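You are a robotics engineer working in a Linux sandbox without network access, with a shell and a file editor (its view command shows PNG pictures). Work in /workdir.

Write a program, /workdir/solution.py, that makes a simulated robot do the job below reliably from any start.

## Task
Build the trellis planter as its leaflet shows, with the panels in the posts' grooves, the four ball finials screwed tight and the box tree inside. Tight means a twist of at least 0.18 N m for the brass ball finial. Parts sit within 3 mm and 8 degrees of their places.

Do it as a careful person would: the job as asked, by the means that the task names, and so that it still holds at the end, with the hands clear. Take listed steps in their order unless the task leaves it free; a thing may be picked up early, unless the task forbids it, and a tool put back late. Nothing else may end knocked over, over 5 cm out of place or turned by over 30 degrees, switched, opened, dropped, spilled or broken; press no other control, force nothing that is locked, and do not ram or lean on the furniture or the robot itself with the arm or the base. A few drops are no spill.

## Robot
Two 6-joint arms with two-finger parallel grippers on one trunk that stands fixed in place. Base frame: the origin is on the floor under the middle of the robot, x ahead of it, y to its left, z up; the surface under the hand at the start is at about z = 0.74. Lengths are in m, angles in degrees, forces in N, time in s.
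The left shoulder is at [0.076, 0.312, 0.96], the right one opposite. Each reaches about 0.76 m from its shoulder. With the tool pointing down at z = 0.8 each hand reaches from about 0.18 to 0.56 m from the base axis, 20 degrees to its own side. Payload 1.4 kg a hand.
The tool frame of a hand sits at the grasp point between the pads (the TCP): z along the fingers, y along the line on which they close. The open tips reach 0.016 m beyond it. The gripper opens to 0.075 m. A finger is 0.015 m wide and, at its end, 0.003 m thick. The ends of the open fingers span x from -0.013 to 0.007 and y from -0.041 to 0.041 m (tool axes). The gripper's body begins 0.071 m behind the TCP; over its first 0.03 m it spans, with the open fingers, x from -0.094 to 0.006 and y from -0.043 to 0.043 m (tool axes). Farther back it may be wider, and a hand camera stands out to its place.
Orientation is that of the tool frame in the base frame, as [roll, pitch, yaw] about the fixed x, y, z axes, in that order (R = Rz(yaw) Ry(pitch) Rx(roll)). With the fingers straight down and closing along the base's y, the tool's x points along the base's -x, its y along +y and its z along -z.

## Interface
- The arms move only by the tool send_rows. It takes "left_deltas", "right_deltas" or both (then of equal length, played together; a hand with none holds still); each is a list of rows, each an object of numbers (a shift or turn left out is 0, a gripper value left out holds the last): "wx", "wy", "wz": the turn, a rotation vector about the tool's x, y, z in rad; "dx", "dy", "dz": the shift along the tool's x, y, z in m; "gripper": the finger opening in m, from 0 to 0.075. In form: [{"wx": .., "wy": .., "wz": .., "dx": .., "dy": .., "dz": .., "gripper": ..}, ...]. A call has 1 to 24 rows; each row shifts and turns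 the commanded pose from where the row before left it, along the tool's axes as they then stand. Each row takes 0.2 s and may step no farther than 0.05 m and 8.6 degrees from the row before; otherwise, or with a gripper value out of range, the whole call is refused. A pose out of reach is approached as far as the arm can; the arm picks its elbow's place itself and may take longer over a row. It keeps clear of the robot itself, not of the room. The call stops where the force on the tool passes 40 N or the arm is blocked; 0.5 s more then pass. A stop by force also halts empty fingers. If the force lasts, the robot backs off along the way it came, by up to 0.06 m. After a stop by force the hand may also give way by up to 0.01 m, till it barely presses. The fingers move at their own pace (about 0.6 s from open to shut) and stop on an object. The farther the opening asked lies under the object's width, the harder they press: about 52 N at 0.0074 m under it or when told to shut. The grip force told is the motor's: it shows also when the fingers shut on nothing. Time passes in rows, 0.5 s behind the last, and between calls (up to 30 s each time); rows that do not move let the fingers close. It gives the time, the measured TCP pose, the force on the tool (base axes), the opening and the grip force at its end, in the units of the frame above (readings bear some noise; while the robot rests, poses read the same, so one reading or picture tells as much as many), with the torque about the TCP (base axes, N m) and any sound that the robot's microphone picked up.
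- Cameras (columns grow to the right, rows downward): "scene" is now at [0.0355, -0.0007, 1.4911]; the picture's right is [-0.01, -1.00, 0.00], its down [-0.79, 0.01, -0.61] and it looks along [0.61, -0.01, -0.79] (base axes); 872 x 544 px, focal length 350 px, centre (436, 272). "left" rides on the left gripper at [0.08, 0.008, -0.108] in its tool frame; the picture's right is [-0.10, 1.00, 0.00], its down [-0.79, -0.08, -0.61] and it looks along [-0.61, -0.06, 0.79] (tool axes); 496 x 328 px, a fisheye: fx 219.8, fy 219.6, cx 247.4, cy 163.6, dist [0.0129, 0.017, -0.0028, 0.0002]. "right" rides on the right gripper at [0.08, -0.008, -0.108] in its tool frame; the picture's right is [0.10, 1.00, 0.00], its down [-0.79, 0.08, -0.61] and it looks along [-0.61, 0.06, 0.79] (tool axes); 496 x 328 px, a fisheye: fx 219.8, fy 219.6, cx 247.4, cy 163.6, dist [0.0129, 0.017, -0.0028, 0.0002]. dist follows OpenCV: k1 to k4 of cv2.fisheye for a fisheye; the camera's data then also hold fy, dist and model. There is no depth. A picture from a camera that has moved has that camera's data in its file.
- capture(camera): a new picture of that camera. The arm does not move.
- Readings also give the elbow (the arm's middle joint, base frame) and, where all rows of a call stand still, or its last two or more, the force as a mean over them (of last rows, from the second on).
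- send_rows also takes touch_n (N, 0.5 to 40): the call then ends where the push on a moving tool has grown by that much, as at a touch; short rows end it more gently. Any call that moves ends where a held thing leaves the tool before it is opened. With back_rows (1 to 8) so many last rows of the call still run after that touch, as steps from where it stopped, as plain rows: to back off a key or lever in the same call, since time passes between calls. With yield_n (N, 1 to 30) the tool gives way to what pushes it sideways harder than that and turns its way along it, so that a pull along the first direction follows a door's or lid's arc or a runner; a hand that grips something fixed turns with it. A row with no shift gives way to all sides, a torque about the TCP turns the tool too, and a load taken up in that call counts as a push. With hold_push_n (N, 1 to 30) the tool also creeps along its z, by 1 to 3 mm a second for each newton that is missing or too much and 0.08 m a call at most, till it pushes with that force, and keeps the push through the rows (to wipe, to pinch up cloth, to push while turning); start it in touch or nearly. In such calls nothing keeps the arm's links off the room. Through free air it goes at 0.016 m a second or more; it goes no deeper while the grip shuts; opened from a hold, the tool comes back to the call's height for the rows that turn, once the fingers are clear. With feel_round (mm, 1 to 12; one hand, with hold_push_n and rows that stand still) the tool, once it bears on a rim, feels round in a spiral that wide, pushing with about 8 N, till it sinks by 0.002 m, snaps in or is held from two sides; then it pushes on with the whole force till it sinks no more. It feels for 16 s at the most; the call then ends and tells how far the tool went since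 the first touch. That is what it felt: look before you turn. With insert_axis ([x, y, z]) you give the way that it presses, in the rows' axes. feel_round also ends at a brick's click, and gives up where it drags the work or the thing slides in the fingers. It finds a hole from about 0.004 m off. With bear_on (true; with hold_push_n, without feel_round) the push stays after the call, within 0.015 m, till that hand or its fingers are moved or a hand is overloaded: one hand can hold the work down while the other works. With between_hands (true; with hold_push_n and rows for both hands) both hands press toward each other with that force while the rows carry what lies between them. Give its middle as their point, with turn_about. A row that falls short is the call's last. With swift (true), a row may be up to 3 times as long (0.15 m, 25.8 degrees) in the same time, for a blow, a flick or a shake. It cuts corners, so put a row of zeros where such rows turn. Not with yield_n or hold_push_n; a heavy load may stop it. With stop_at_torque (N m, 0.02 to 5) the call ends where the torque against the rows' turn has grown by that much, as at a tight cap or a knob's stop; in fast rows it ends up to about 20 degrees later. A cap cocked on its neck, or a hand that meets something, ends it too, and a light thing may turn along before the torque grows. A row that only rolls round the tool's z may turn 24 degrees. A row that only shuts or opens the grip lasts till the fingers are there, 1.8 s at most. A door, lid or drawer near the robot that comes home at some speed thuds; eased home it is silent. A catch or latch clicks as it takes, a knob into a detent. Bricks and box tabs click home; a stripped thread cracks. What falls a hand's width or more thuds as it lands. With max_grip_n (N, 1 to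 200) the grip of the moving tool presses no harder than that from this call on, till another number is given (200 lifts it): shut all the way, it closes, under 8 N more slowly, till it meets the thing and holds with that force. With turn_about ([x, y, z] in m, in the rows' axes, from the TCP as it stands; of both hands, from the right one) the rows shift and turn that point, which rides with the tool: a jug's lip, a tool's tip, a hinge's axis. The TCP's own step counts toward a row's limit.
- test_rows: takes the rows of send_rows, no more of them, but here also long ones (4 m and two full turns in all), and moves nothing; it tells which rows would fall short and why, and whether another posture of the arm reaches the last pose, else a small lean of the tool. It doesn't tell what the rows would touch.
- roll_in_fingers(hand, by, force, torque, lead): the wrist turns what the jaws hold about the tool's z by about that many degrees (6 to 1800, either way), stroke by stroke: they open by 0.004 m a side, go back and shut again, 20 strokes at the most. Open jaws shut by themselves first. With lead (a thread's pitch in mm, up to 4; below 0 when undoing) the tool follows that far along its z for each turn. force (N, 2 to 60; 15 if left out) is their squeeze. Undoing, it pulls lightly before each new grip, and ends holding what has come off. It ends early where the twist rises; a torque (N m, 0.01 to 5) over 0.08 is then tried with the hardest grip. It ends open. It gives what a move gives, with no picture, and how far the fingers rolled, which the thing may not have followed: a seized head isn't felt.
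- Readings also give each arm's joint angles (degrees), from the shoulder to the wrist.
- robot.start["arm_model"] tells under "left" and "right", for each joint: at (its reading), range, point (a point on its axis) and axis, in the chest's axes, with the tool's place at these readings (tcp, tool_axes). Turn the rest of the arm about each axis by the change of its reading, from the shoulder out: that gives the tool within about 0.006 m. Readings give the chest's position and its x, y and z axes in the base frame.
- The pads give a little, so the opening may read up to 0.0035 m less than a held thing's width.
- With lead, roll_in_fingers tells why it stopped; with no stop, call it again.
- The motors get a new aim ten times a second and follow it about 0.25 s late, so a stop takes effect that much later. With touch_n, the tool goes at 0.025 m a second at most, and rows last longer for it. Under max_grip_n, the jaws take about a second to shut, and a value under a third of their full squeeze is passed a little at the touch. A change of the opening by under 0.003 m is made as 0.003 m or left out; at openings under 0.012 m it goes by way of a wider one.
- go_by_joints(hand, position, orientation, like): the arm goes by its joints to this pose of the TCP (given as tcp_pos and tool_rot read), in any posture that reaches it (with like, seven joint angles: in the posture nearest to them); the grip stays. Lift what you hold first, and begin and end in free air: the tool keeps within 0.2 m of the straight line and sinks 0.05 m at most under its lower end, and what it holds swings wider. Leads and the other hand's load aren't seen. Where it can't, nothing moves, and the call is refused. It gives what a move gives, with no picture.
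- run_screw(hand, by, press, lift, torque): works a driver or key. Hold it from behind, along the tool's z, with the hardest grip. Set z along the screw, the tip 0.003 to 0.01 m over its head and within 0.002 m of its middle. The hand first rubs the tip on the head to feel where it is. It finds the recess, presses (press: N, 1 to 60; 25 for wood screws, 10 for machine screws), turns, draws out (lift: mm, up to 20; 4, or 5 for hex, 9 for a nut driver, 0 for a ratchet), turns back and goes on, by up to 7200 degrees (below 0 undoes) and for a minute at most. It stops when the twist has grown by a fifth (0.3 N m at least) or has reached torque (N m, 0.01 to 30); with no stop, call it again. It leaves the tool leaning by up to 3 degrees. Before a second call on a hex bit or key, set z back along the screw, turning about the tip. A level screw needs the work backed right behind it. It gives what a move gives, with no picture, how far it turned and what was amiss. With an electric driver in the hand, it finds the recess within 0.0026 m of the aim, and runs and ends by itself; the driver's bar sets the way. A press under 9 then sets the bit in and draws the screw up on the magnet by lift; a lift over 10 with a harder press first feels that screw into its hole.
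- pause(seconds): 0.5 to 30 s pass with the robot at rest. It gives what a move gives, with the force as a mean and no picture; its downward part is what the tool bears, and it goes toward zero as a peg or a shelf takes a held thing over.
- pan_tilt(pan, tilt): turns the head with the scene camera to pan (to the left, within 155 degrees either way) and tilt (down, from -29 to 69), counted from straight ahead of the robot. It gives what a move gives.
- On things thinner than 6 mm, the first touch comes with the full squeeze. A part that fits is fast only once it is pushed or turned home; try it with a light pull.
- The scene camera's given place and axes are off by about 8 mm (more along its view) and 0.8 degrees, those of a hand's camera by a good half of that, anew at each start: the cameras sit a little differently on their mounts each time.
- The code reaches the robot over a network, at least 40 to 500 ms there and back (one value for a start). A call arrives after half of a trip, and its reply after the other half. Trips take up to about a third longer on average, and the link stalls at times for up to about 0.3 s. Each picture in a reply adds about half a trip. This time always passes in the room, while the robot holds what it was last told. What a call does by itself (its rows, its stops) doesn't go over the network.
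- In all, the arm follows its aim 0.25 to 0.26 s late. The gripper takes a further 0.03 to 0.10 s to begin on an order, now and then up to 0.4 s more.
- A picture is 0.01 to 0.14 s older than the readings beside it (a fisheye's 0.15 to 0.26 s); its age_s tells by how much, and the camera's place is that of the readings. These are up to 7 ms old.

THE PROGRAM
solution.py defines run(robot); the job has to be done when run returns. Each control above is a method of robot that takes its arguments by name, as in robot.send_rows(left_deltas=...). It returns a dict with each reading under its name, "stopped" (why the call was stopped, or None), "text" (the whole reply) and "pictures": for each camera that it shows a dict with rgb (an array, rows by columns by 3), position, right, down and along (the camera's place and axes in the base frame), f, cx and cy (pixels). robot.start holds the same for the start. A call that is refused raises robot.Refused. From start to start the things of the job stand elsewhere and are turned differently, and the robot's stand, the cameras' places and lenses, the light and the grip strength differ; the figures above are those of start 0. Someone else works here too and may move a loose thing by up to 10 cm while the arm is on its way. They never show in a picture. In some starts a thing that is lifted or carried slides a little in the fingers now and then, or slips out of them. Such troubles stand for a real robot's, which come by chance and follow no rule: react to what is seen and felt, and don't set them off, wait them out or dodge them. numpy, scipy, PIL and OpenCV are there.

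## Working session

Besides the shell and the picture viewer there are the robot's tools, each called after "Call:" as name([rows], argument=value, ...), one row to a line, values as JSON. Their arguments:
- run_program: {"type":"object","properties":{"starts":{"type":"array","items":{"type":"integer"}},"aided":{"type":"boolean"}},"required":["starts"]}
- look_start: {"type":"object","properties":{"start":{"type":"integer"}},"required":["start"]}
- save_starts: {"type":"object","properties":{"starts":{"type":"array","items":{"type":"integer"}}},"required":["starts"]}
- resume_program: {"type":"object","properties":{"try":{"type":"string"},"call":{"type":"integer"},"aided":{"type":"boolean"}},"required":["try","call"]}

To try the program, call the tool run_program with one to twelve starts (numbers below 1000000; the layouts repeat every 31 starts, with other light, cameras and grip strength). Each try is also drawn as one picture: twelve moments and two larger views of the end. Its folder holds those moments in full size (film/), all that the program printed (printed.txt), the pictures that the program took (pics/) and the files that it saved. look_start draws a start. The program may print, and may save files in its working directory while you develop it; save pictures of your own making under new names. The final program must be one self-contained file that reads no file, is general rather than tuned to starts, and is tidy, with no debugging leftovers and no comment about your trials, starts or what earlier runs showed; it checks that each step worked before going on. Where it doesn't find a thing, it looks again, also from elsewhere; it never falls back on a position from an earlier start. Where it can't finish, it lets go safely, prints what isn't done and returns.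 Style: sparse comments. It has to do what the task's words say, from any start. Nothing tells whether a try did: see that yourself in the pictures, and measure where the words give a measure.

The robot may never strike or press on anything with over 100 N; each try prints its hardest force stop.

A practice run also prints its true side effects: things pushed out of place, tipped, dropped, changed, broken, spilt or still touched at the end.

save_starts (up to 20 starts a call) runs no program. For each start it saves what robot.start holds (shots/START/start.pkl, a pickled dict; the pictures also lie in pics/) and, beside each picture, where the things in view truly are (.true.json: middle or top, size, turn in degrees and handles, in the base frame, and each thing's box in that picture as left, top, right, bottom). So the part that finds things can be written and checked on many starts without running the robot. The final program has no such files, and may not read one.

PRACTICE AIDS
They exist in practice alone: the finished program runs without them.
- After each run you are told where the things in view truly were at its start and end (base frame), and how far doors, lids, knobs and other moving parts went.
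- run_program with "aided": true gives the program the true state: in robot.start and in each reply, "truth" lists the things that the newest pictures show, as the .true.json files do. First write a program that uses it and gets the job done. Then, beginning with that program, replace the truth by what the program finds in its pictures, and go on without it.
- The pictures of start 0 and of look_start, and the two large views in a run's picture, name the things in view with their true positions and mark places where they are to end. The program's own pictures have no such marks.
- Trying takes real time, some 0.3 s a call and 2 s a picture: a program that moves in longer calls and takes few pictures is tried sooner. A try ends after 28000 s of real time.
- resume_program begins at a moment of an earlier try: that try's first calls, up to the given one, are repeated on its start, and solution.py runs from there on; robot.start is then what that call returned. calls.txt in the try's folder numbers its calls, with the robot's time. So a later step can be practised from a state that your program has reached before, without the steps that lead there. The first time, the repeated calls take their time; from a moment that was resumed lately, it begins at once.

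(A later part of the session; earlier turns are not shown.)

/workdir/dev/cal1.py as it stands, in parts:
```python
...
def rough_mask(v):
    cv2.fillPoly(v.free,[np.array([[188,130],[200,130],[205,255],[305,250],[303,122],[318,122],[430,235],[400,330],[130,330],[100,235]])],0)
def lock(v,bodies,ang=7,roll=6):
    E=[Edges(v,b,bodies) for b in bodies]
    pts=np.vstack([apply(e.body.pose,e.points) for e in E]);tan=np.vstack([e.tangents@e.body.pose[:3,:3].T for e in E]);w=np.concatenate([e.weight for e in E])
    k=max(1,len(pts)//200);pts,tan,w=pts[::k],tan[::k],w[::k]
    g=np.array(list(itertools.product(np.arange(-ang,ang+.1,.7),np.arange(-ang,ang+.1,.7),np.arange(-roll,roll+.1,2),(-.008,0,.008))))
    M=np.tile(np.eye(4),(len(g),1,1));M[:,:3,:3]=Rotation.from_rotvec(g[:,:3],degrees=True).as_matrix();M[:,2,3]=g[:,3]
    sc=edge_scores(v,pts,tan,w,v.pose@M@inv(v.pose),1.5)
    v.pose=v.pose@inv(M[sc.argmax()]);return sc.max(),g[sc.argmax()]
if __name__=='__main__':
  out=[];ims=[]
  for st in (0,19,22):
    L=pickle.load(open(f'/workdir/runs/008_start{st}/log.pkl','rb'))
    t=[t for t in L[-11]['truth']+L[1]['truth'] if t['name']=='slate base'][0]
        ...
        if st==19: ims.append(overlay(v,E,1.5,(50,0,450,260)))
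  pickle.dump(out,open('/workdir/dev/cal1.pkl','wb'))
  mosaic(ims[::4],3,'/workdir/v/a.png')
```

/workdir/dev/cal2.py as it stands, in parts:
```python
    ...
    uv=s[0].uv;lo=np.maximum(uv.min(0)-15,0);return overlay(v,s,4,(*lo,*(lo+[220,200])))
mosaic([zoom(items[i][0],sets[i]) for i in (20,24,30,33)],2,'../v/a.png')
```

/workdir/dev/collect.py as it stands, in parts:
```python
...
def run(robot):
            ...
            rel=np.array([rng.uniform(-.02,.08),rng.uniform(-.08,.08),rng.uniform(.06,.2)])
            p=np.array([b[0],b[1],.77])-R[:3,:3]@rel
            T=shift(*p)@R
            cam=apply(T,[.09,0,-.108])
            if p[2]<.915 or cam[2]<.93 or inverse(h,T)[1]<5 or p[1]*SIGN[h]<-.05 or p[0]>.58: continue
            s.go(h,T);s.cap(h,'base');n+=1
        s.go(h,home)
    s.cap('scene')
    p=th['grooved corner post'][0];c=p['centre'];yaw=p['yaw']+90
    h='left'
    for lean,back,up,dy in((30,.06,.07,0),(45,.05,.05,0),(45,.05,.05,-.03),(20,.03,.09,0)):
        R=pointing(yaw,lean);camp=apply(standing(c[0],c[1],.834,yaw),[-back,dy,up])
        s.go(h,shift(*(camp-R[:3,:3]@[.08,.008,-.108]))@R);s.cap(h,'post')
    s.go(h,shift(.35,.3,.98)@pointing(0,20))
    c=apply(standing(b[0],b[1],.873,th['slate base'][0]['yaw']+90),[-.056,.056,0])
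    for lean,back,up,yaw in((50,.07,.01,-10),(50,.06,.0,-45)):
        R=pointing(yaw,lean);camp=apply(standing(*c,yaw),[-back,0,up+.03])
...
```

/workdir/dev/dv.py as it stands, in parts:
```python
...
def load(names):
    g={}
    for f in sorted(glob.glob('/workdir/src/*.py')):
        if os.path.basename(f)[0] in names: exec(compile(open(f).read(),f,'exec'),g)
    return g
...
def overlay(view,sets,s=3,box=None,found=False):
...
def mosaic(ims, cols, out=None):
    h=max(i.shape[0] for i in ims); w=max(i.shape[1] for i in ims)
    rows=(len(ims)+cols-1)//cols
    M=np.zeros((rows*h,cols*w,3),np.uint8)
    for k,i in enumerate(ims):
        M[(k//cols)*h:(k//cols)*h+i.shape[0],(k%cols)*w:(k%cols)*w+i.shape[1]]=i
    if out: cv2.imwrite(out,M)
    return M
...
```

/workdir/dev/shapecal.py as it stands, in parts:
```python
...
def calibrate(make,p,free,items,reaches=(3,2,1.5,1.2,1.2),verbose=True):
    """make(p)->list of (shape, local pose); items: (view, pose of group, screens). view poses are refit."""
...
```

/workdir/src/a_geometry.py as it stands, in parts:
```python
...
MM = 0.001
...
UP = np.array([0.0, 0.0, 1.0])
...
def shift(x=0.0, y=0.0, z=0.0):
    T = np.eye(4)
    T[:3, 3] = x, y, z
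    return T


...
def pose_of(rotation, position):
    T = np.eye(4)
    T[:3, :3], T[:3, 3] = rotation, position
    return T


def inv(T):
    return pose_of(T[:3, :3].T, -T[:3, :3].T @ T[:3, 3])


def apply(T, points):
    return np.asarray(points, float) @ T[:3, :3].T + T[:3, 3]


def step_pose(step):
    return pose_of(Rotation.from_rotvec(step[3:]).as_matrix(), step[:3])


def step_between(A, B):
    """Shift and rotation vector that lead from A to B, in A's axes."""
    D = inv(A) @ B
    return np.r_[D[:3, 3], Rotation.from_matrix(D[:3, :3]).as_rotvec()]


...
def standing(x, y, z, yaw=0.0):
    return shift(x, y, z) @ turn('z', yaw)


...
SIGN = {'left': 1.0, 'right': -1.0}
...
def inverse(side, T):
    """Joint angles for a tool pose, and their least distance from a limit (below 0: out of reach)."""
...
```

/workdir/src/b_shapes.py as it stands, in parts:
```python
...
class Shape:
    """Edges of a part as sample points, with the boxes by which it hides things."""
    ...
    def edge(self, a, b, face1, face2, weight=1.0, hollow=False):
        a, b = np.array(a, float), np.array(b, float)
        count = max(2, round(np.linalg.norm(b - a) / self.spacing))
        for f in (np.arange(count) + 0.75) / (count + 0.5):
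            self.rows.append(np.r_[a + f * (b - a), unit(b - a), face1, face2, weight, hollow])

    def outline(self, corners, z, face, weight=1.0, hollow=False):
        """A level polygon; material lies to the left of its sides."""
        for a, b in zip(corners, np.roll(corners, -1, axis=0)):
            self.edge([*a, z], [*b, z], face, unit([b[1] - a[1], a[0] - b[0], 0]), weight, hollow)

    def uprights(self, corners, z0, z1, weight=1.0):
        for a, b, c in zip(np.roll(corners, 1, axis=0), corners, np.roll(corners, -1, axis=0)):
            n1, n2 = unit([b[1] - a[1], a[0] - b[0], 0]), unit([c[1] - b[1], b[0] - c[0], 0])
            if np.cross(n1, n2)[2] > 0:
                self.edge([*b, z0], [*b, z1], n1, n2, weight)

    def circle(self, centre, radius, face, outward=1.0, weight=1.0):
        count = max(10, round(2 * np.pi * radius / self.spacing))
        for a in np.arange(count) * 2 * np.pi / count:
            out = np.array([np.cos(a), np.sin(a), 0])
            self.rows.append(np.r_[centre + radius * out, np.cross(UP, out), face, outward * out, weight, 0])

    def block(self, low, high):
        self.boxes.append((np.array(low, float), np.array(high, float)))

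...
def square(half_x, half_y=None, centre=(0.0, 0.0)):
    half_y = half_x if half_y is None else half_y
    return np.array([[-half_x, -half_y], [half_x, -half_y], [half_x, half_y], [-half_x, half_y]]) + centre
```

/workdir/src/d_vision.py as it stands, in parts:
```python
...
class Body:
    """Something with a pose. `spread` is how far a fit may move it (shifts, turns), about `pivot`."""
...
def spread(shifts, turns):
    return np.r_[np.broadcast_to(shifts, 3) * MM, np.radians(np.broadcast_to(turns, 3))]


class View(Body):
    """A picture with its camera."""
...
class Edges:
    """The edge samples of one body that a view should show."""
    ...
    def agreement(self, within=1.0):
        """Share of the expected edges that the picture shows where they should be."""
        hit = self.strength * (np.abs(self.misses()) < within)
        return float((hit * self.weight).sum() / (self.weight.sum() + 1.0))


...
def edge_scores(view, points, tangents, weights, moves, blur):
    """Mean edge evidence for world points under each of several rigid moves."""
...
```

View /workdir/v/a.png

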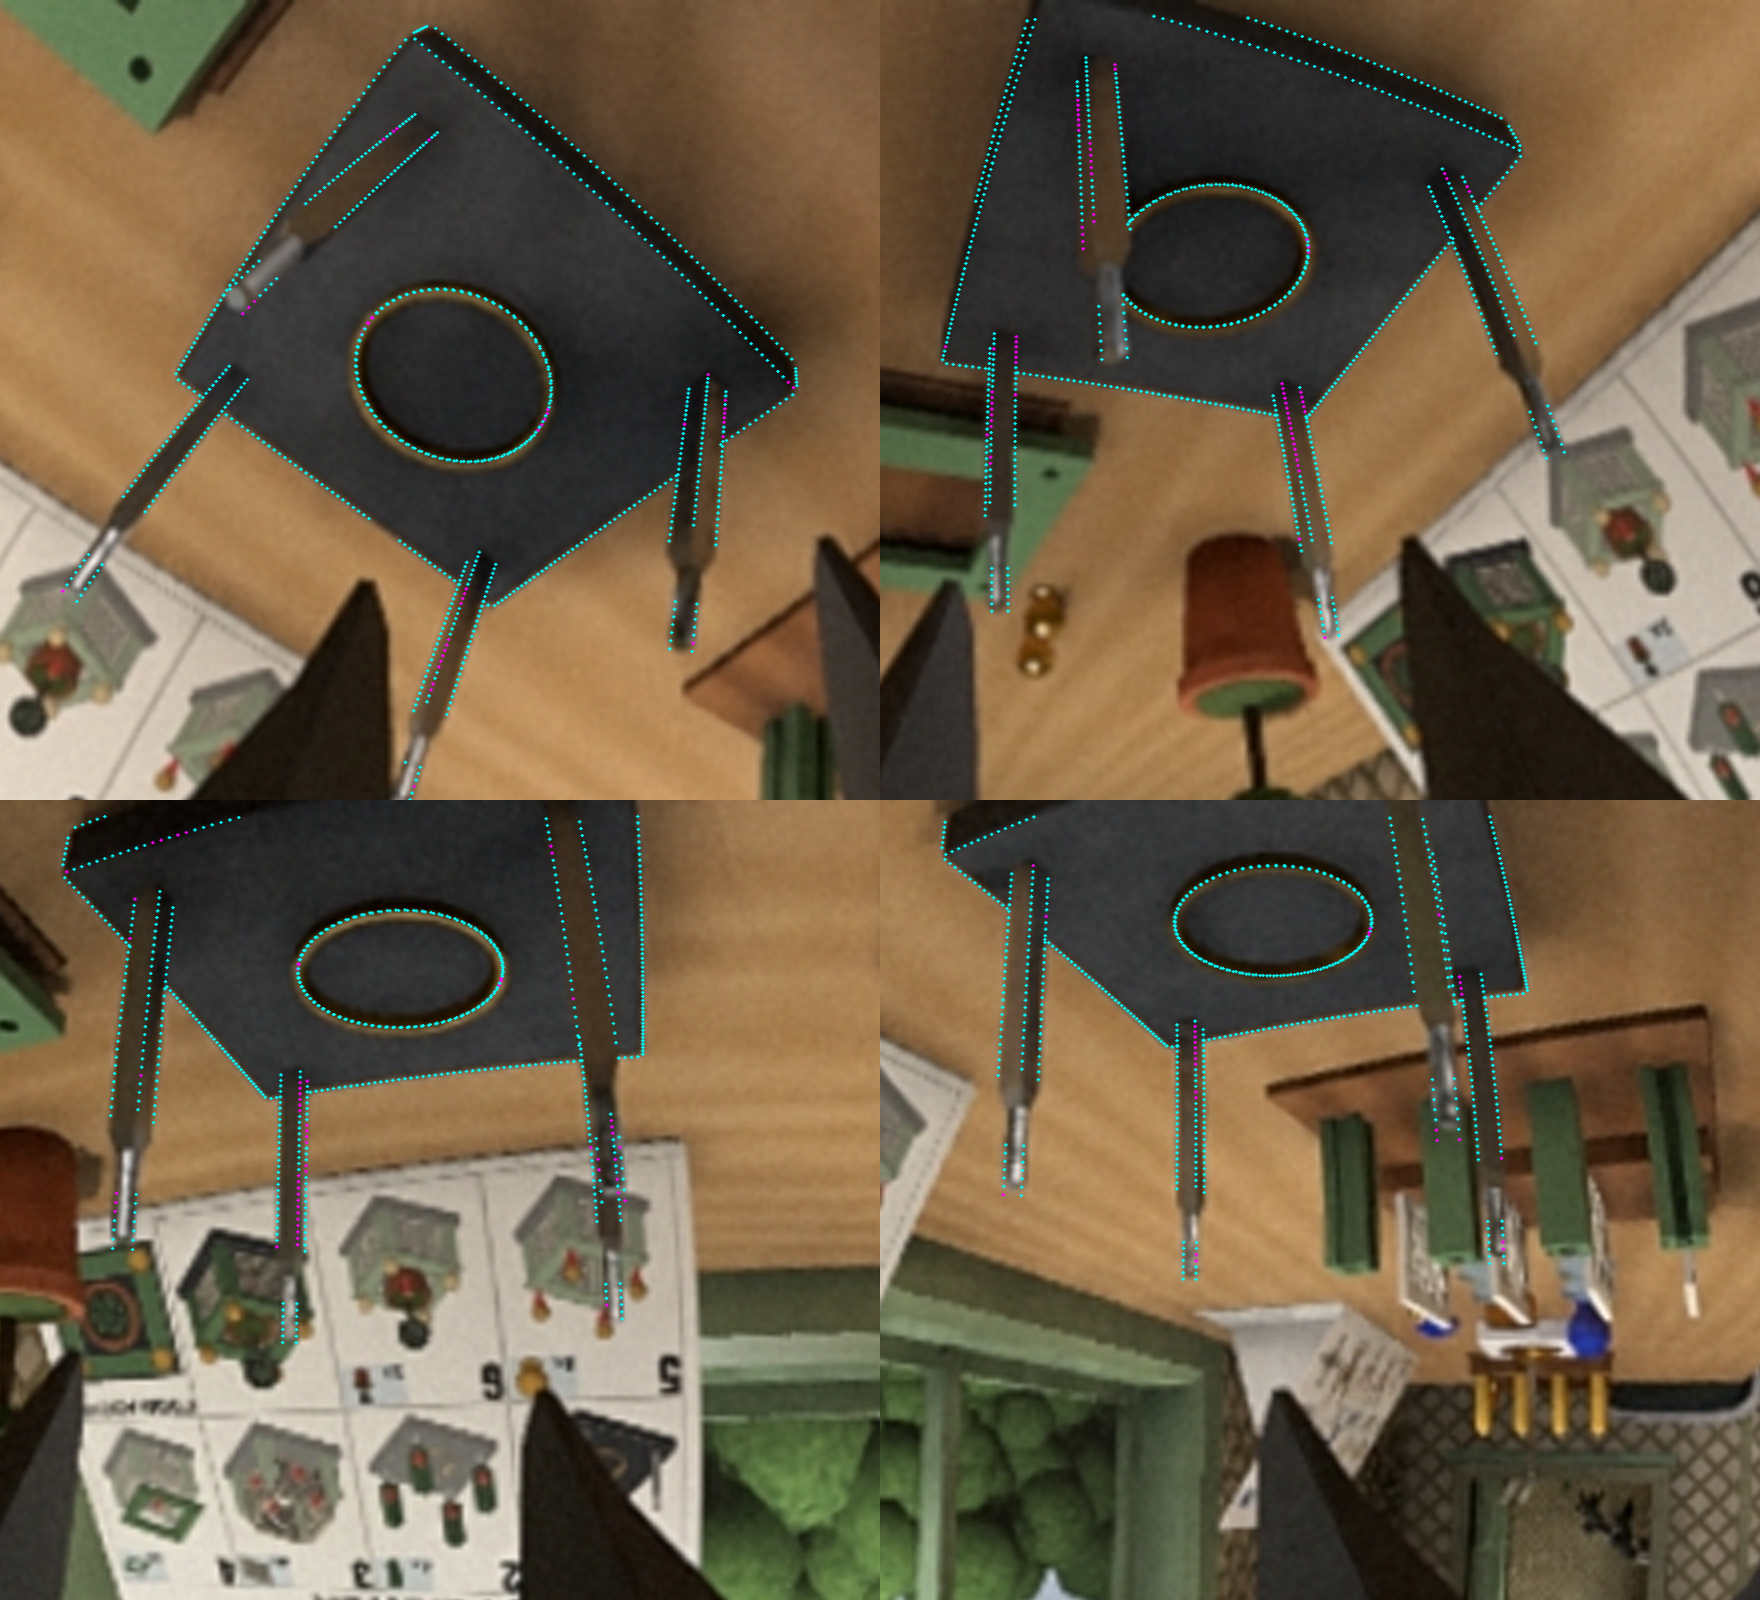

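```bash
cd /workdir/dev; cat > cal3.py <<'E'
from shapecal import *
import cal1
D=pickle.load(open('cal1.pkl','rb'))
def truth(st): 
    th={}
    for t in json.load(open(f'/workdir/shots/{st}/pics/000_scene.true.json'))['things']: th.setdefault(t['name'],[]).append(t)
    return th
def rim(p):
    s=Shape();h=.071;i=p['i']*MM;t=p['t']*MM
    s.outline(square(h),.01,UP);s.outline(square(h),.01-t,-UP);s.uprights(square(h),0.001,.009)
    s.outline(square(i)[::-1],.01,UP)
    for c in square(p['a']*MM): s.circle(np.r_[c,.01],p['r']*MM,UP,-1,2)
    s.block([-h+.0005,-h+.0005,0.0005],[h-.0005,h-.0005,.0095])
    return [(s,np.eye(4))]
def post(p):
    s=Shape(.002);h=p['h']*MM;g=p['g']*MM;d=p['d']*MM;b=p['b']*MM
    o=np.array([[-h,-h],[h,-h],[h,-g],[d,-g],[d,g],[h,g],[h,h],[g,h],[g,d],[-g,d],[-g,h],[-h,h]])
    s.outline(o,.086,UP);s.outline(square(b)[::-1],.086,UP);s.uprights(o,.001,.085);s.outline(o,0,-UP,.3)
    e=.0004
    s.block([-h+e,-h+e,e],[h-e,h-e,.086-e])
    return s
if __name__=='__main__':
  items=[]
  for st,l,T,B,ag in D:
    t=truth(st)['square top rim'][0];G=standing(*t['centre'][:2],.757,t['yaw'])
    v=View(l['pic']);cal1.rough_mask(v);v.pose=T;v.spread=spread(10,2)
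    b=Body(rim(dict(i=41,t=10,a=56,r=3.5))[0][0],G);e=Edges(v,b)
    if l['cam']=='right' and e.weight.sum()>230:
        cal1.lock(v,[b],2.1,2);items.append((v,G,()))
  print(len(items))
  p,sets=calibrate(rim,dict(i=41,t=10,a=56,r=3.5),['i','t','a','r'],items,reaches=(3,3,2,2,1.5,1.2,1.2))
  def zoom(v,s):
    uv=np.vstack([e.uv for e in s]);lo=np.maximum(uv.min(0)-15,0);return overlay(v,s,4,(*lo,*(lo+[150,170])))
  ims=[zoom(items[i][0],sets[i]) for i in (0,1,2)]
  items=[]
  for st in (0,19,22):
    ps=truth(st)['grooved corner post']
    for l in pickle.load(open(f'/workdir/runs/008_start{st}/log.pkl','rb')):
        if l['tag']!='post': continue
        v=View(l['pic']);cal1.rough_mask(v);v.spread=spread(20,4)
        c=np.mean([p['centre'] for p in ps],0);d=np.subtract(ps[3]['centre'],ps[0]['centre'])
        G=standing(*c[:2],.748,np.degrees(np.arctan2(d[1],d[0])))
        mk=lambda p:[(post(p),standing((k-1.5)*p['pitch']*MM,0,0,-90+90*k)) for k in range(4)]
        P=dict(h=12,g=3.7,d=7.5,b=4.5,pitch=58)
        bs=[Body(s,G@T) for s,T in mk(P)]
        cal1.lock(v,bs);E=fit([v],bs,reaches=(8,6,5,3,2,2));a=E[0].agreement();print(round(a,2),end=' ')
        if a>.6: items.append((v,G,()))
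  p,sets=calibrate(mk,P,['g','d','b','pitch'],items,reaches=(3,3,2,2,1.5,1.2,1.2))
  ims+=[zoom(items[i][0],sets[i]) for i in (0,1,2)]
  mosaic(ims,3,'../v/a.png')
E
python3 cal3.py
```

```text
4
3 agree 0.682 rms 0.582 {'i': 44.31, 't': 9.78, 'a': 56.1, 'r': 3.47}
3 agree 0.901 rms 0.218 {'i': 43.93, 't': 9.84, 'a': 56.06, 'r': 3.52}
2 agree 0.901 rms 0.169 {'i': 43.98, 't': 9.9, 'a': 56.06, 'r': 3.52}
2 agree 0.901 rms 0.169 {'i': 43.98, 't': 9.89, 'a': 56.05, 'r': 3.52}
1.5 agree 0.902 rms 0.149 {'i': 43.98, 't': 9.91, 'a': 56.06, 'r': 3.52}
1.2 agree 0.902 rms 0.143 {'i': 43.98, 't': 9.9, 'a': 56.05, 'r': 3.52}
1.2 agree 0.902 rms 0.143 {'i': 43.98, 't': 9.9, 'a': 56.05, 'r': 3.52}
0.92 0.94 0.94 0.93 0.88 0.88 0.93 0.92 0.81 0.88 0.88 0.92 3 agree nan rms nan {'g': 3.7, 'd': 7.5, 'b': 4.5, 'pitch': 58.0}
3 agree nan rms nan {'g': 3.7, 'd': 7.5, 'b': 4.5, 'pitch': 58.0}
2 agree nan rms nan {'g': 3.7, 'd': 7.5, 'b': 4.5, 'pitch': 58.0}
2 agree nan rms nan {'g': 3.7, 'd': 7.5, 'b': 4.5, 'pitch': 58.0}
1.5 agree nan rms nan {'g': 3.7, 'd': 7.5, 'b': 4.5, 'pitch': 58.0}
1.2 agree nan rms nan {'g': 3.7, 'd': 7.5, 'b': 4.5, 'pitch': 58.0}
1.2 agree nan rms nan {'g': 3.7, 'd': 7.5, 'b': 4.5, 'pitch': 58.0}
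numpy/_core/fromnumeric.py:3860: RuntimeWarning: Mean of empty slice.
  return _methods._mean(a, axis=axis, dtype=dtype,
numpy/_core/_methods.py:144: RuntimeWarning: invalid value encountered in scalar divide
  ret = ret.dtype.type(ret / rcount)
```

View /workdir/v/a.png

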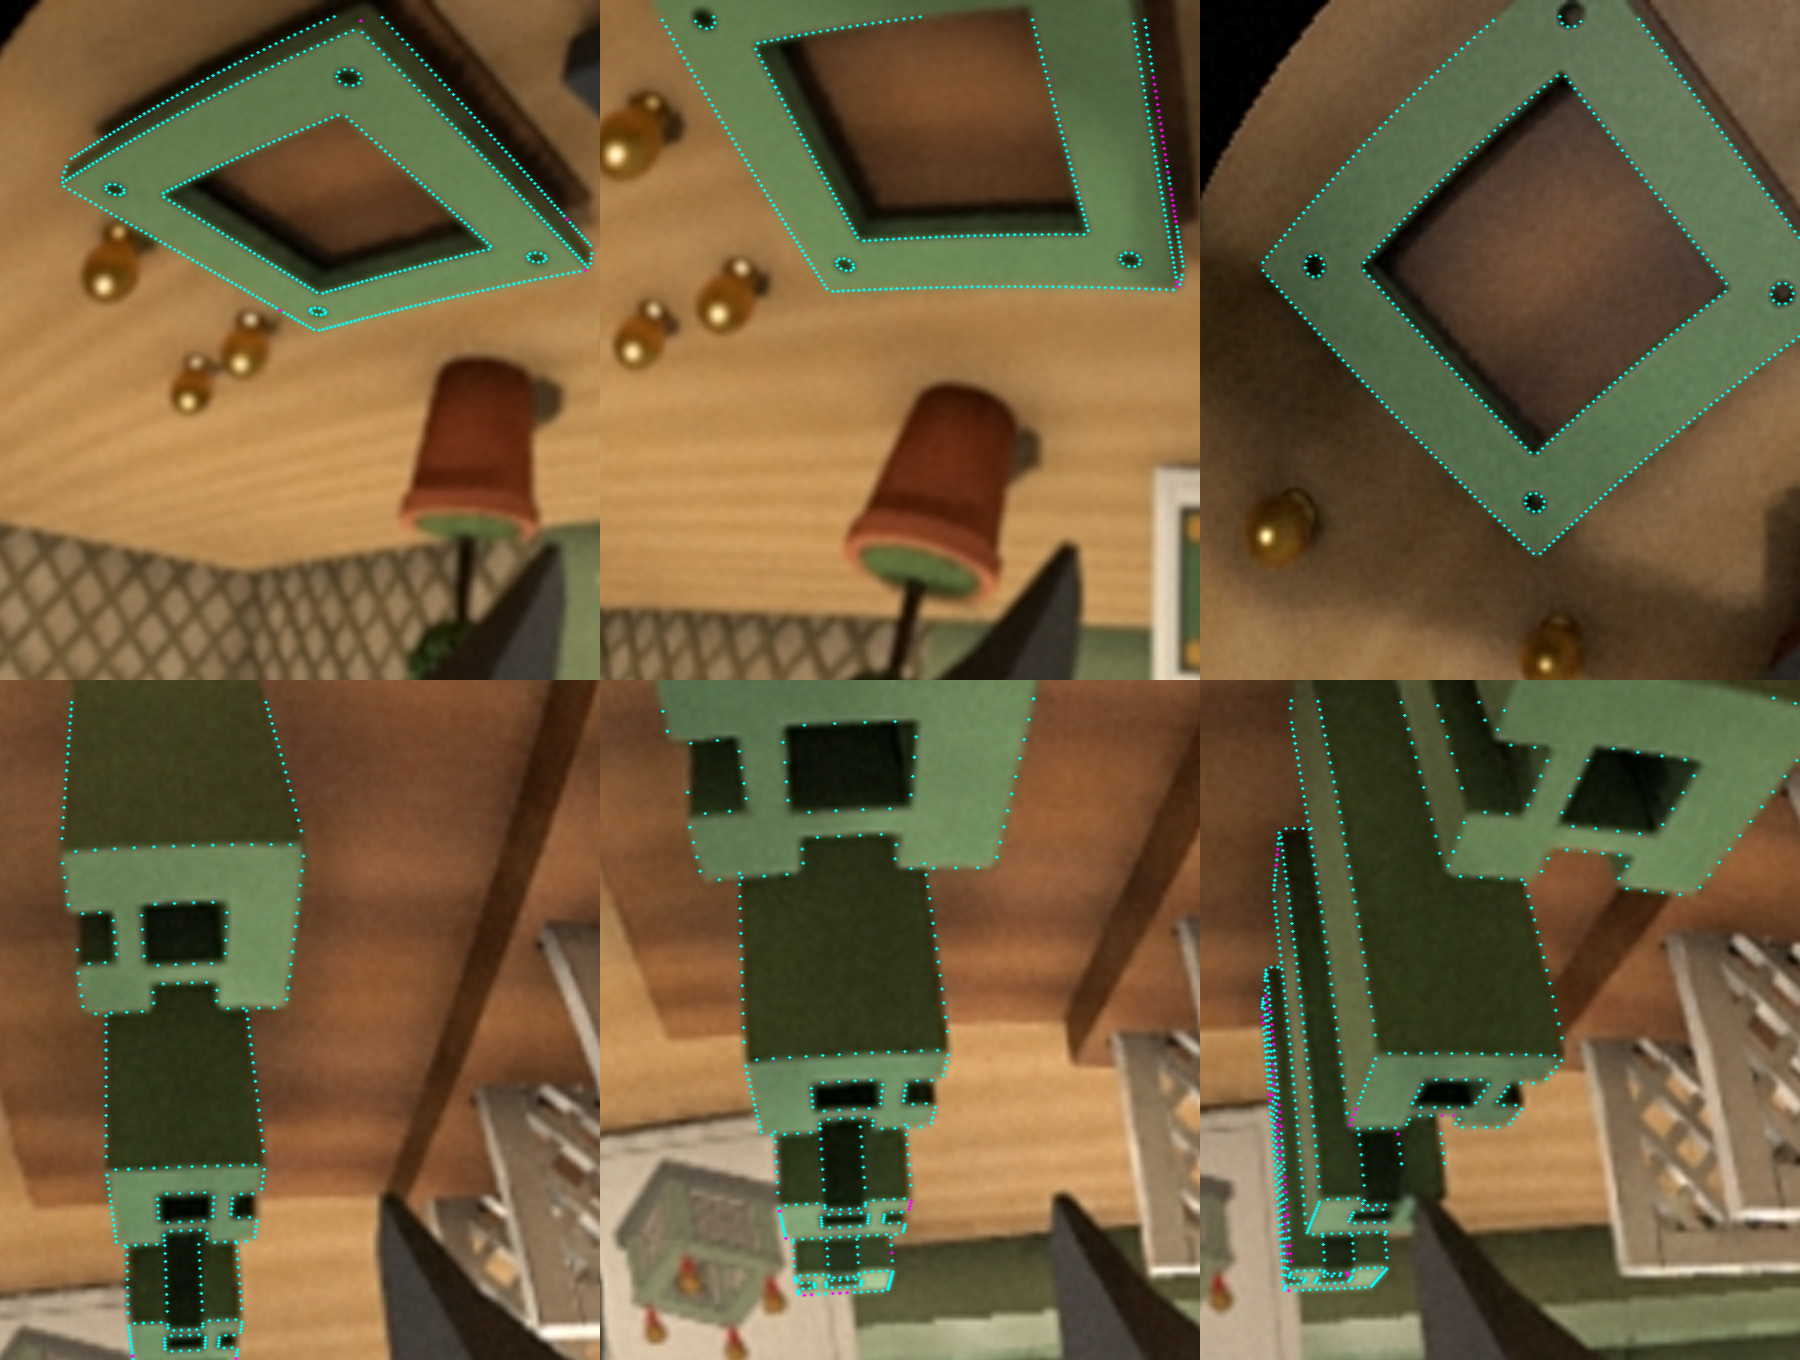

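```bash
cd /workdir/dev; sed -i 's/P=dict(h=12,g=3.7,d=7.5,b=4.5,pitch=58)/P=dict(h=12,g=3.7,d=7.45,b=4.55,pitch=58)/' cal3.py; python3 cal3.py 2>&1 | tail -1
cat > cal4.py <<'E'
from shapecal import *
import cal1
from cal3 import truth
from scipy.optimize import least_squares
D=pickle.load(open('cal1.pkl','rb'))
def base():
    s=Shape();h=.0753;top=.018;a=.056;w=.004
    s.outline(square(h),top,UP);s.outline(square(h+.0003),0,-UP,.3);s.uprights(square(h),0.002,top-.002,.3)
    s.block([-h+.0005,-h+.0005,0],[h-.0005,h-.0005,top-.0005])
    s.circle(np.array([0,0,.023]),.0319,UP,-1,.3)
    for c in square(a):
        s.uprights(square(w,centre=c),.02,.095,.5)
        s.cones.append((c,.112,.0025,.131,.0025,1.))
        s.block([*(c-w+.0004),top],[*(c+w-.0004),.105])
    return s
if __name__=='__main__':
  S=base();out=[]
  for st,l,T,B,ag in D:
    v=View(l['pic']);T0=v.pose.copy();cal1.rough_mask(v);v.pose=T;v.spread=spread(30,8)
    E=fit([v],[Body(S,B)],reaches=(8,6,5,4,3,2,1.5,1.3))
    h=l['cam'];r=l['read'];tool=pose_of(Rotation.from_euler('xyz',r[h+'_tool_rot'],degrees=True).as_matrix(),r[h+'_tcp_pos'])
    out.append(dict(st=st,h=h,T0=T0,T=v.pose,B=B,ag=E[0].agreement(),cov=v.covariance,tool=tool,aim=l['aim'][h],q=np.delete(r[h+'_joint angles'],2)))
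  pickle.dump(out,open('cal4.pkl','wb'))
  print(np.array([o['ag'] for o in out]))
  for st in (0,19,22):
    for h in SIGN:
        O=[o for o in out if o['st']==st and o['h']==h]
        M=np.array([step_between(np.eye(4),inv(o['tool'])@o['T0']) for o in O]);print(st,h,M.mean(0)[:3]*1000,np.degrees(M.mean(0)[3:]),M.std(0)[:3]*1000)
        d=np.array([step_between(o['T0'],o['T']) for o in O]);print('   err mean',d.mean(0)[:3]*1000,np.degrees(d.mean(0)[3:]),'sd',d.std(0)[:3]*1000,np.degrees(d.std(0)[3:]))
        e=np.array([inverse(h,o['aim'])[0]-inverse(h,o['tool'])[0] for o in O]);print('   lag mean',e.mean(0),'abs',np.abs(e).mean(0),'max',e.max(0),'min',e.min(0))
E
python3 cal4.py
```

```text
1.2 agree 0.846 rms 0.257 {'g': 3.83, 'd': 7.58, 'b': 4.41, 'pitch': 58.57}
[0.79 0.8  0.78 0.82 0.85 0.82 0.82 0.83 0.79 0.85 0.82 0.82 0.81 0.84 0.79 0.85 0.83 0.84 0.71 0.74 0.77 0.79 0.72 0.79 0.73 0.72 0.78 0.81 0.75 0.74 0.79 0.8  0.74
 0.79 0.73 0.81 0.79 0.8  0.79 0.78 0.83 0.83 0.82 0.8  0.79 0.84 0.81 0.81 0.73 0.83 0.78 0.82 0.81 0.81 0.81 0.83 0.78 0.79 0.74 0.87 0.82 0.82 0.82 0.78 0.82 0.82
 0.85 0.78 0.83 0.85 0.85 0.84 0.74 0.71 0.73 0.7  0.71 0.65 0.62 0.78 0.67 0.57 0.7  0.66 0.71 0.76 0.63 0.67 0.71 0.59 0.84 0.76 0.83 0.8  0.82 0.84 0.87 0.82 0.73
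 0.85 0.85 0.84 0.87 0.79 0.83 0.81 0.83 0.82]
0 left [  80.      8.17 -108.06] [-28.54 -31.34  91.8 ] [0.36 0.21 0.25]
   err mean [-6.8  -7.76  7.27] [-0.51  1.18 -1.27] sd [2.42 2.44 2.77] [0.31 0.2  0.3 ]
   lag mean [ 0.02  0.11 -0.68  0.44  0.01 -0.09] abs [0.22 1.27 1.27 0.94 0.71 0.6 ] max [0.4  1.86 1.09 1.55 0.94 0.83] min [-0.41 -1.71 -2.35 -1.05 -0.98 -0.89]
0 right [  80.17   -8.61 -108.43] [-30.64 -27.78  81.08] [0.53 0.37 0.26]
   err mean [  6.01 -11.31  11.  ] [-0.79  0.47 -0.44] sd [2.55 2.44 2.42] [0.42 0.41 0.61]
   lag mean [ 0.01  0.33 -0.59  0.42  0.23 -0.05] abs [0.18 1.27 1.07 0.83 0.83 0.48] max [0.45 1.96 1.13 1.34 1.43 0.62] min [-0.36 -1.7  -1.96 -1.12 -0.8  -0.74]
19 left [  79.26    8.36 -107.69] [-28.43 -31.24  91.72] [0.36 0.67 0.38]
   err mean [ -0.48 -11.12  -0.72] [ 0.48 -1.01  0.72] sd [3.05 2.83 3.02] [0.67 0.53 0.71]
   lag mean [ 0.02  0.12 -0.33  0.2   0.06 -0.28] abs [0.2  1.3  1.18 0.96 0.71 0.69] max [0.32 1.8  1.54 1.58 0.94 0.69] min [-0.41 -1.68 -2.25 -1.23 -1.23 -1.03]
19 right [  80.52   -6.87 -108.8 ] [-30.64 -27.6   81.09] [0.67 0.81 0.46]
   err mean [ -0.45 -10.37   3.85] [ 0.09 -0.22  0.25] sd [2.3  1.33 2.25] [0.3  0.31 0.31]
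   lag mean [ 0.01  0.22 -0.4   0.23  0.05  0.13] abs [0.26 1.32 1.09 0.78 0.75 0.63] max [0.52 2.31 1.21 2.02 1.19 0.89] min [-0.41 -1.65 -3.07 -1.25 -1.22 -0.79]
22 left [  79.64    8.16 -107.88] [-28.51 -31.36  91.82] [0.38 0.22 0.19]
   err mean [-7.44 -6.26  0.09] [-1.08  1.38 -0.35] sd [4.08 3.22 3.4 ] [0.66 0.9  1.02]
   lag mean [ 0.05  0.02 -0.4   0.14 -0.01 -0.16] abs [0.26 1.31 1.14 0.91 0.69 0.65] max [0.46 1.8  1.26 1.56 0.75 0.82] min [-0.57 -1.81 -2.36 -1.2  -1.16 -0.85]
22 right [  80.61   -7.71 -108.57] [-30.65 -27.8   81.07] [0.3  0.59 0.26]
   err mean [ -4.2  -10.01  11.47] [ 1.13  1.27 -3.39] sd [2.1  1.92 1.5 ] [0.8  0.39 0.84]
   lag mean [ 0.01  0.23 -0.71  0.41  0.03  0.06] abs [0.24 1.23 1.11 0.99 0.61 0.57] max [0.41 2.1  1.1  1.74 0.97 0.83] min [-0.41 -1.88 -2.45 -1.17 -0.95 -0.68]
```

```bash
cd /workdir/dev; cat > cal5.py <<'E'
from shapecal import *
import itertools
def mounts():
    D=pickle.load(open('cal4.pkl','rb'));M={}
    for h in SIGN:
        M[h]=step_pose(np.mean([step_between(np.eye(4),inv(o['tool'])@o['T0']) for o in D if o['h']==h],0))
    return M
ZO=[14,6,-4,-16,-30,-42]
def finger(p,sg):
    s=Shape(.0015)
    def P(x,y,z): return np.array([x,sg*y,z])*MM
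    n=np.array([.6,0,-.8])
    pts=[P(6,p['y%d'%i],z) for i,z in enumerate(ZO)]
    for a,b in zip(pts,pts[1:]): s.edge(a,b,n,np.array([0,sg,0.]))
    pts=[P(p['x0'],0,14),P(p['x1'],0,0),P(p['x2'],0,-30)]
    for a,b in zip(pts,pts[1:]): s.edge(a,b,n,np.array([0,-sg,0.]))
    s.edge(P(6,0.3,p['zt']),P(6,2.3,p['zt']),n,UP,2.)
    return s
def make(p): return [(finger(p,sg),shift(y=sg*.0375)) for sg in (1,-1)]
if __name__=='__main__':
  M=mounts();print({h:np.round(step_between(np.eye(4),M[h]),4) for h in M})
  p=dict(y0=3,y1=5,y2=9,y3=14,y4=20,y5=25,x0=-6,x1=-14,x2=-45,zt=16)
  items=[];hs=[]
  for st in range(31):
    d=pickle.load(open(f'../shots/{st}/start.pkl','rb'))
    for h in SIGN:
        v=View(d[h]);tool=pose_of(Rotation.from_euler('xyz',d[h+'_tool_rot'],degrees=True).as_matrix(),d[h+'_tcp_pos'])
        v.pose=inv(tool)@v.pose;v.pose0=v.pose.copy();v.spread=spread(5,.3)
        items.append((v,np.eye(4),()));hs.append(h)
  def lockall(p):
    for v,_,_ in items:
        bs=[Body(s,T) for s,T in make(p)];v.pose=v.pose0.copy()
        E=[Edges(v,b) for b in bs]
        pts=np.vstack([apply(e.body.pose,e.points) for e in E]);tan=np.vstack([e.tangents for e in E]);w=np.concatenate([e.weight for e in E])
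        g=np.array(list(itertools.product(*[np.arange(-12,12.1,1)*MM]*2,np.arange(-12,12.1,2)*MM)))
        Ms=np.tile(np.eye(4),(len(g),1,1));Ms[:,:3,3]=g@v.pose[:3,:3].T
        sc=edge_scores(v,pts,tan,w,Ms,1.5);v.pose=inv(Ms[sc.argmax()])@v.pose
  for it in range(2):
    lockall(p)
    p,sets=calibrate(make,p,['y0','y1','y2','y3','y4','y5','x0','x1','x2'],items,reaches=(6,4,3,2,1.5),verbose=False);print({k:round(float(x),2) for k,x in p.items()})
    off=np.array([(v.pose0@inv(v.pose))[:3,3] for v,_,_ in items])*1000
    for h in SIGN: o=off[np.array(hs)==h];print(h,o.mean(0),o.std(0),np.abs(o).max(0))
    print(np.array([np.mean([e.agreement() for e in s]) for s in sets]))
  mosaic([overlay(items[i][0],sets[i],4,(130,110,370,230)) for i in (0,1,10,11)],2,'../v/a.png')
E
python3 cal5.py
```

```text
{'left': array([ 0.08,  0.01, -0.11, -0.5 , -0.55,  1.6 ]), 'right': array([ 0.08, -0.01, -0.11, -0.53, -0.48,  1.42])}Traceback (most recent call last):
  File "/workdir/dev/cal5.py", line 27, in <module>
    v=View(d[h]);tool=pose_of(Rotation.from_euler('xyz',d[h+'_tool_rot'],degrees=True).as_matrix(),d[h+'_tcp_pos'])
           ~^^^
KeyError: 'left'
```

View /workdir/v/a.png

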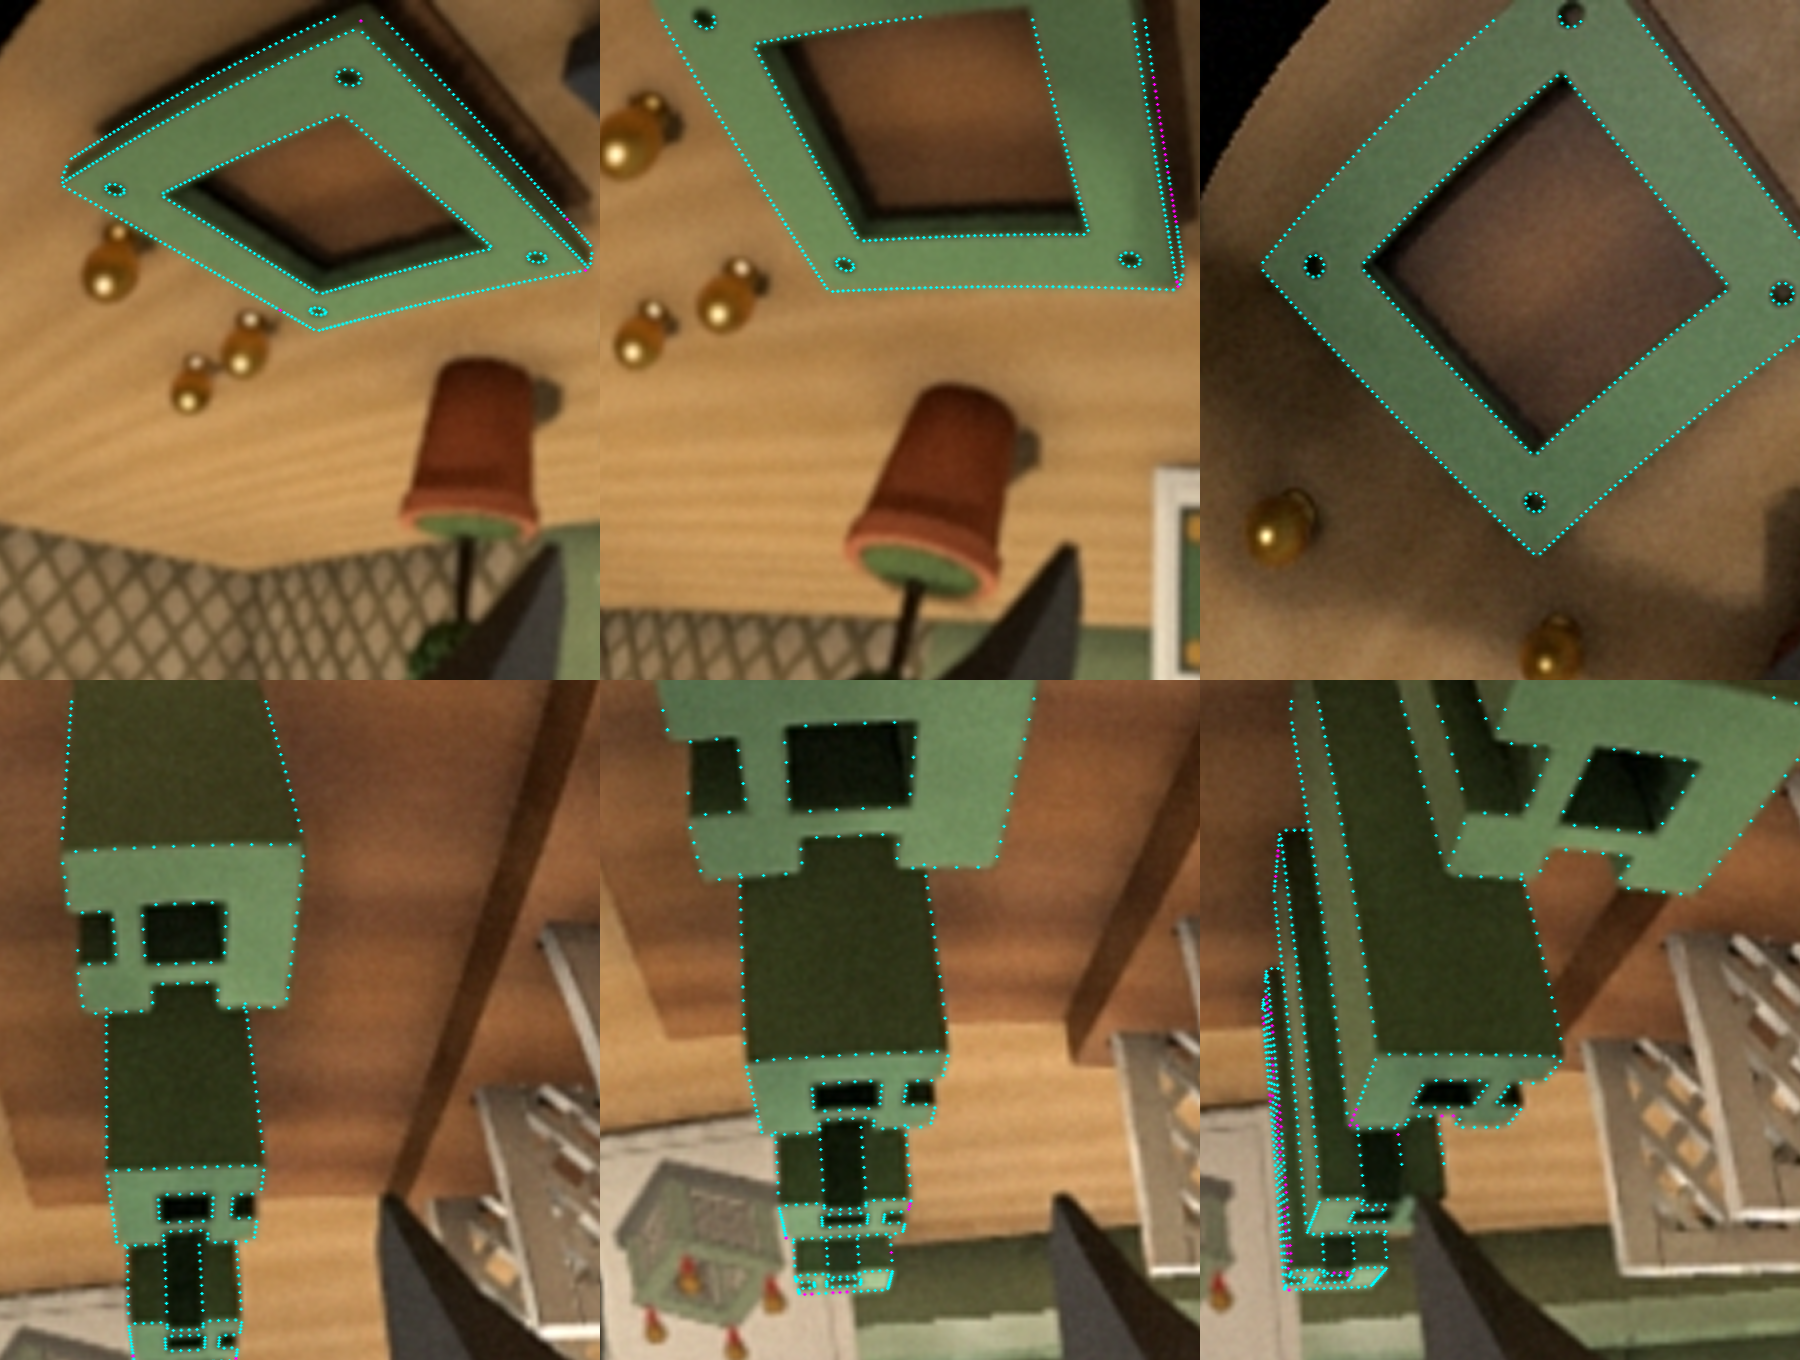

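```bash
cd /workdir/dev; sed -i "s/v=View(d\[h\])/v=View(d['pictures'][h])/" cal5.py; python3 cal5.py
```

```text
{'left': array([ 0.08,  0.01, -0.11, -0.5 , -0.55,  1.6 ]), 'right': array([ 0.08, -0.01, -0.11, -0.53, -0.48,  1.42])}
{'y0': 1.65, 'y1': 3.37, 'y2': 4.88, 'y3': 9.06, 'y4': 15.32, 'y5': 20.46, 'x0': -13.82, 'x1': -23.9, 'x2': -42.12, 'zt': 16.0}
left [ 2.68  1.   -5.5 ] [3.47 2.97 3.69] [11.08  6.91 15.13]
right [ 3.56 -0.27 -7.04] [3.35 3.09 5.1 ] [ 9.59  6.73 15.71]
[0.97 0.93 0.94 0.85 0.9  0.84 0.91 0.93 0.9  0.9  0.9  0.84 0.96 0.96 0.89 0.9  0.96 0.93 0.91 0.93 0.96 0.88 0.93 0.95 0.89 0.86 0.93 0.93 0.94 0.89 0.89 0.92 0.96
 0.85 0.86 0.87 0.9  0.87 0.89 0.95 0.93 0.93 0.93 0.85 0.93 0.94 0.94 0.91 0.87 0.89 0.95 0.9  0.92 0.91 0.95 0.95 0.97 0.93 0.93 0.88 0.9  0.92]
{'y0': 1.65, 'y1': 3.37, 'y2': 4.88, 'y3': 9.06, 'y4': 15.32, 'y5': 20.46, 'x0': -13.82, 'x1': -23.9, 'x2': -42.12, 'zt': 16.0}
left [ 2.67  0.96 -5.52] [3.47 2.98 3.69] [11.08  6.92 15.16]
right [ 3.55 -0.21 -7.06] [3.35 3.1  5.11] [ 9.59  6.62 15.71]
[0.97 0.93 0.94 0.85 0.9  0.85 0.92 0.93 0.9  0.9  0.9  0.84 0.96 0.96 0.89 0.91 0.96 0.93 0.91 0.93 0.96 0.88 0.93 0.95 0.89 0.86 0.93 0.93 0.94 0.89 0.89 0.92 0.96
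 0.83 0.86 0.87 0.9  0.87 0.89 0.95 0.93 0.93 0.93 0.85 0.93 0.94 0.95 0.91 0.87 0.89 0.95 0.9  0.92 0.92 0.94 0.96 0.97 0.93 0.93 0.88 0.91 0.92]
```

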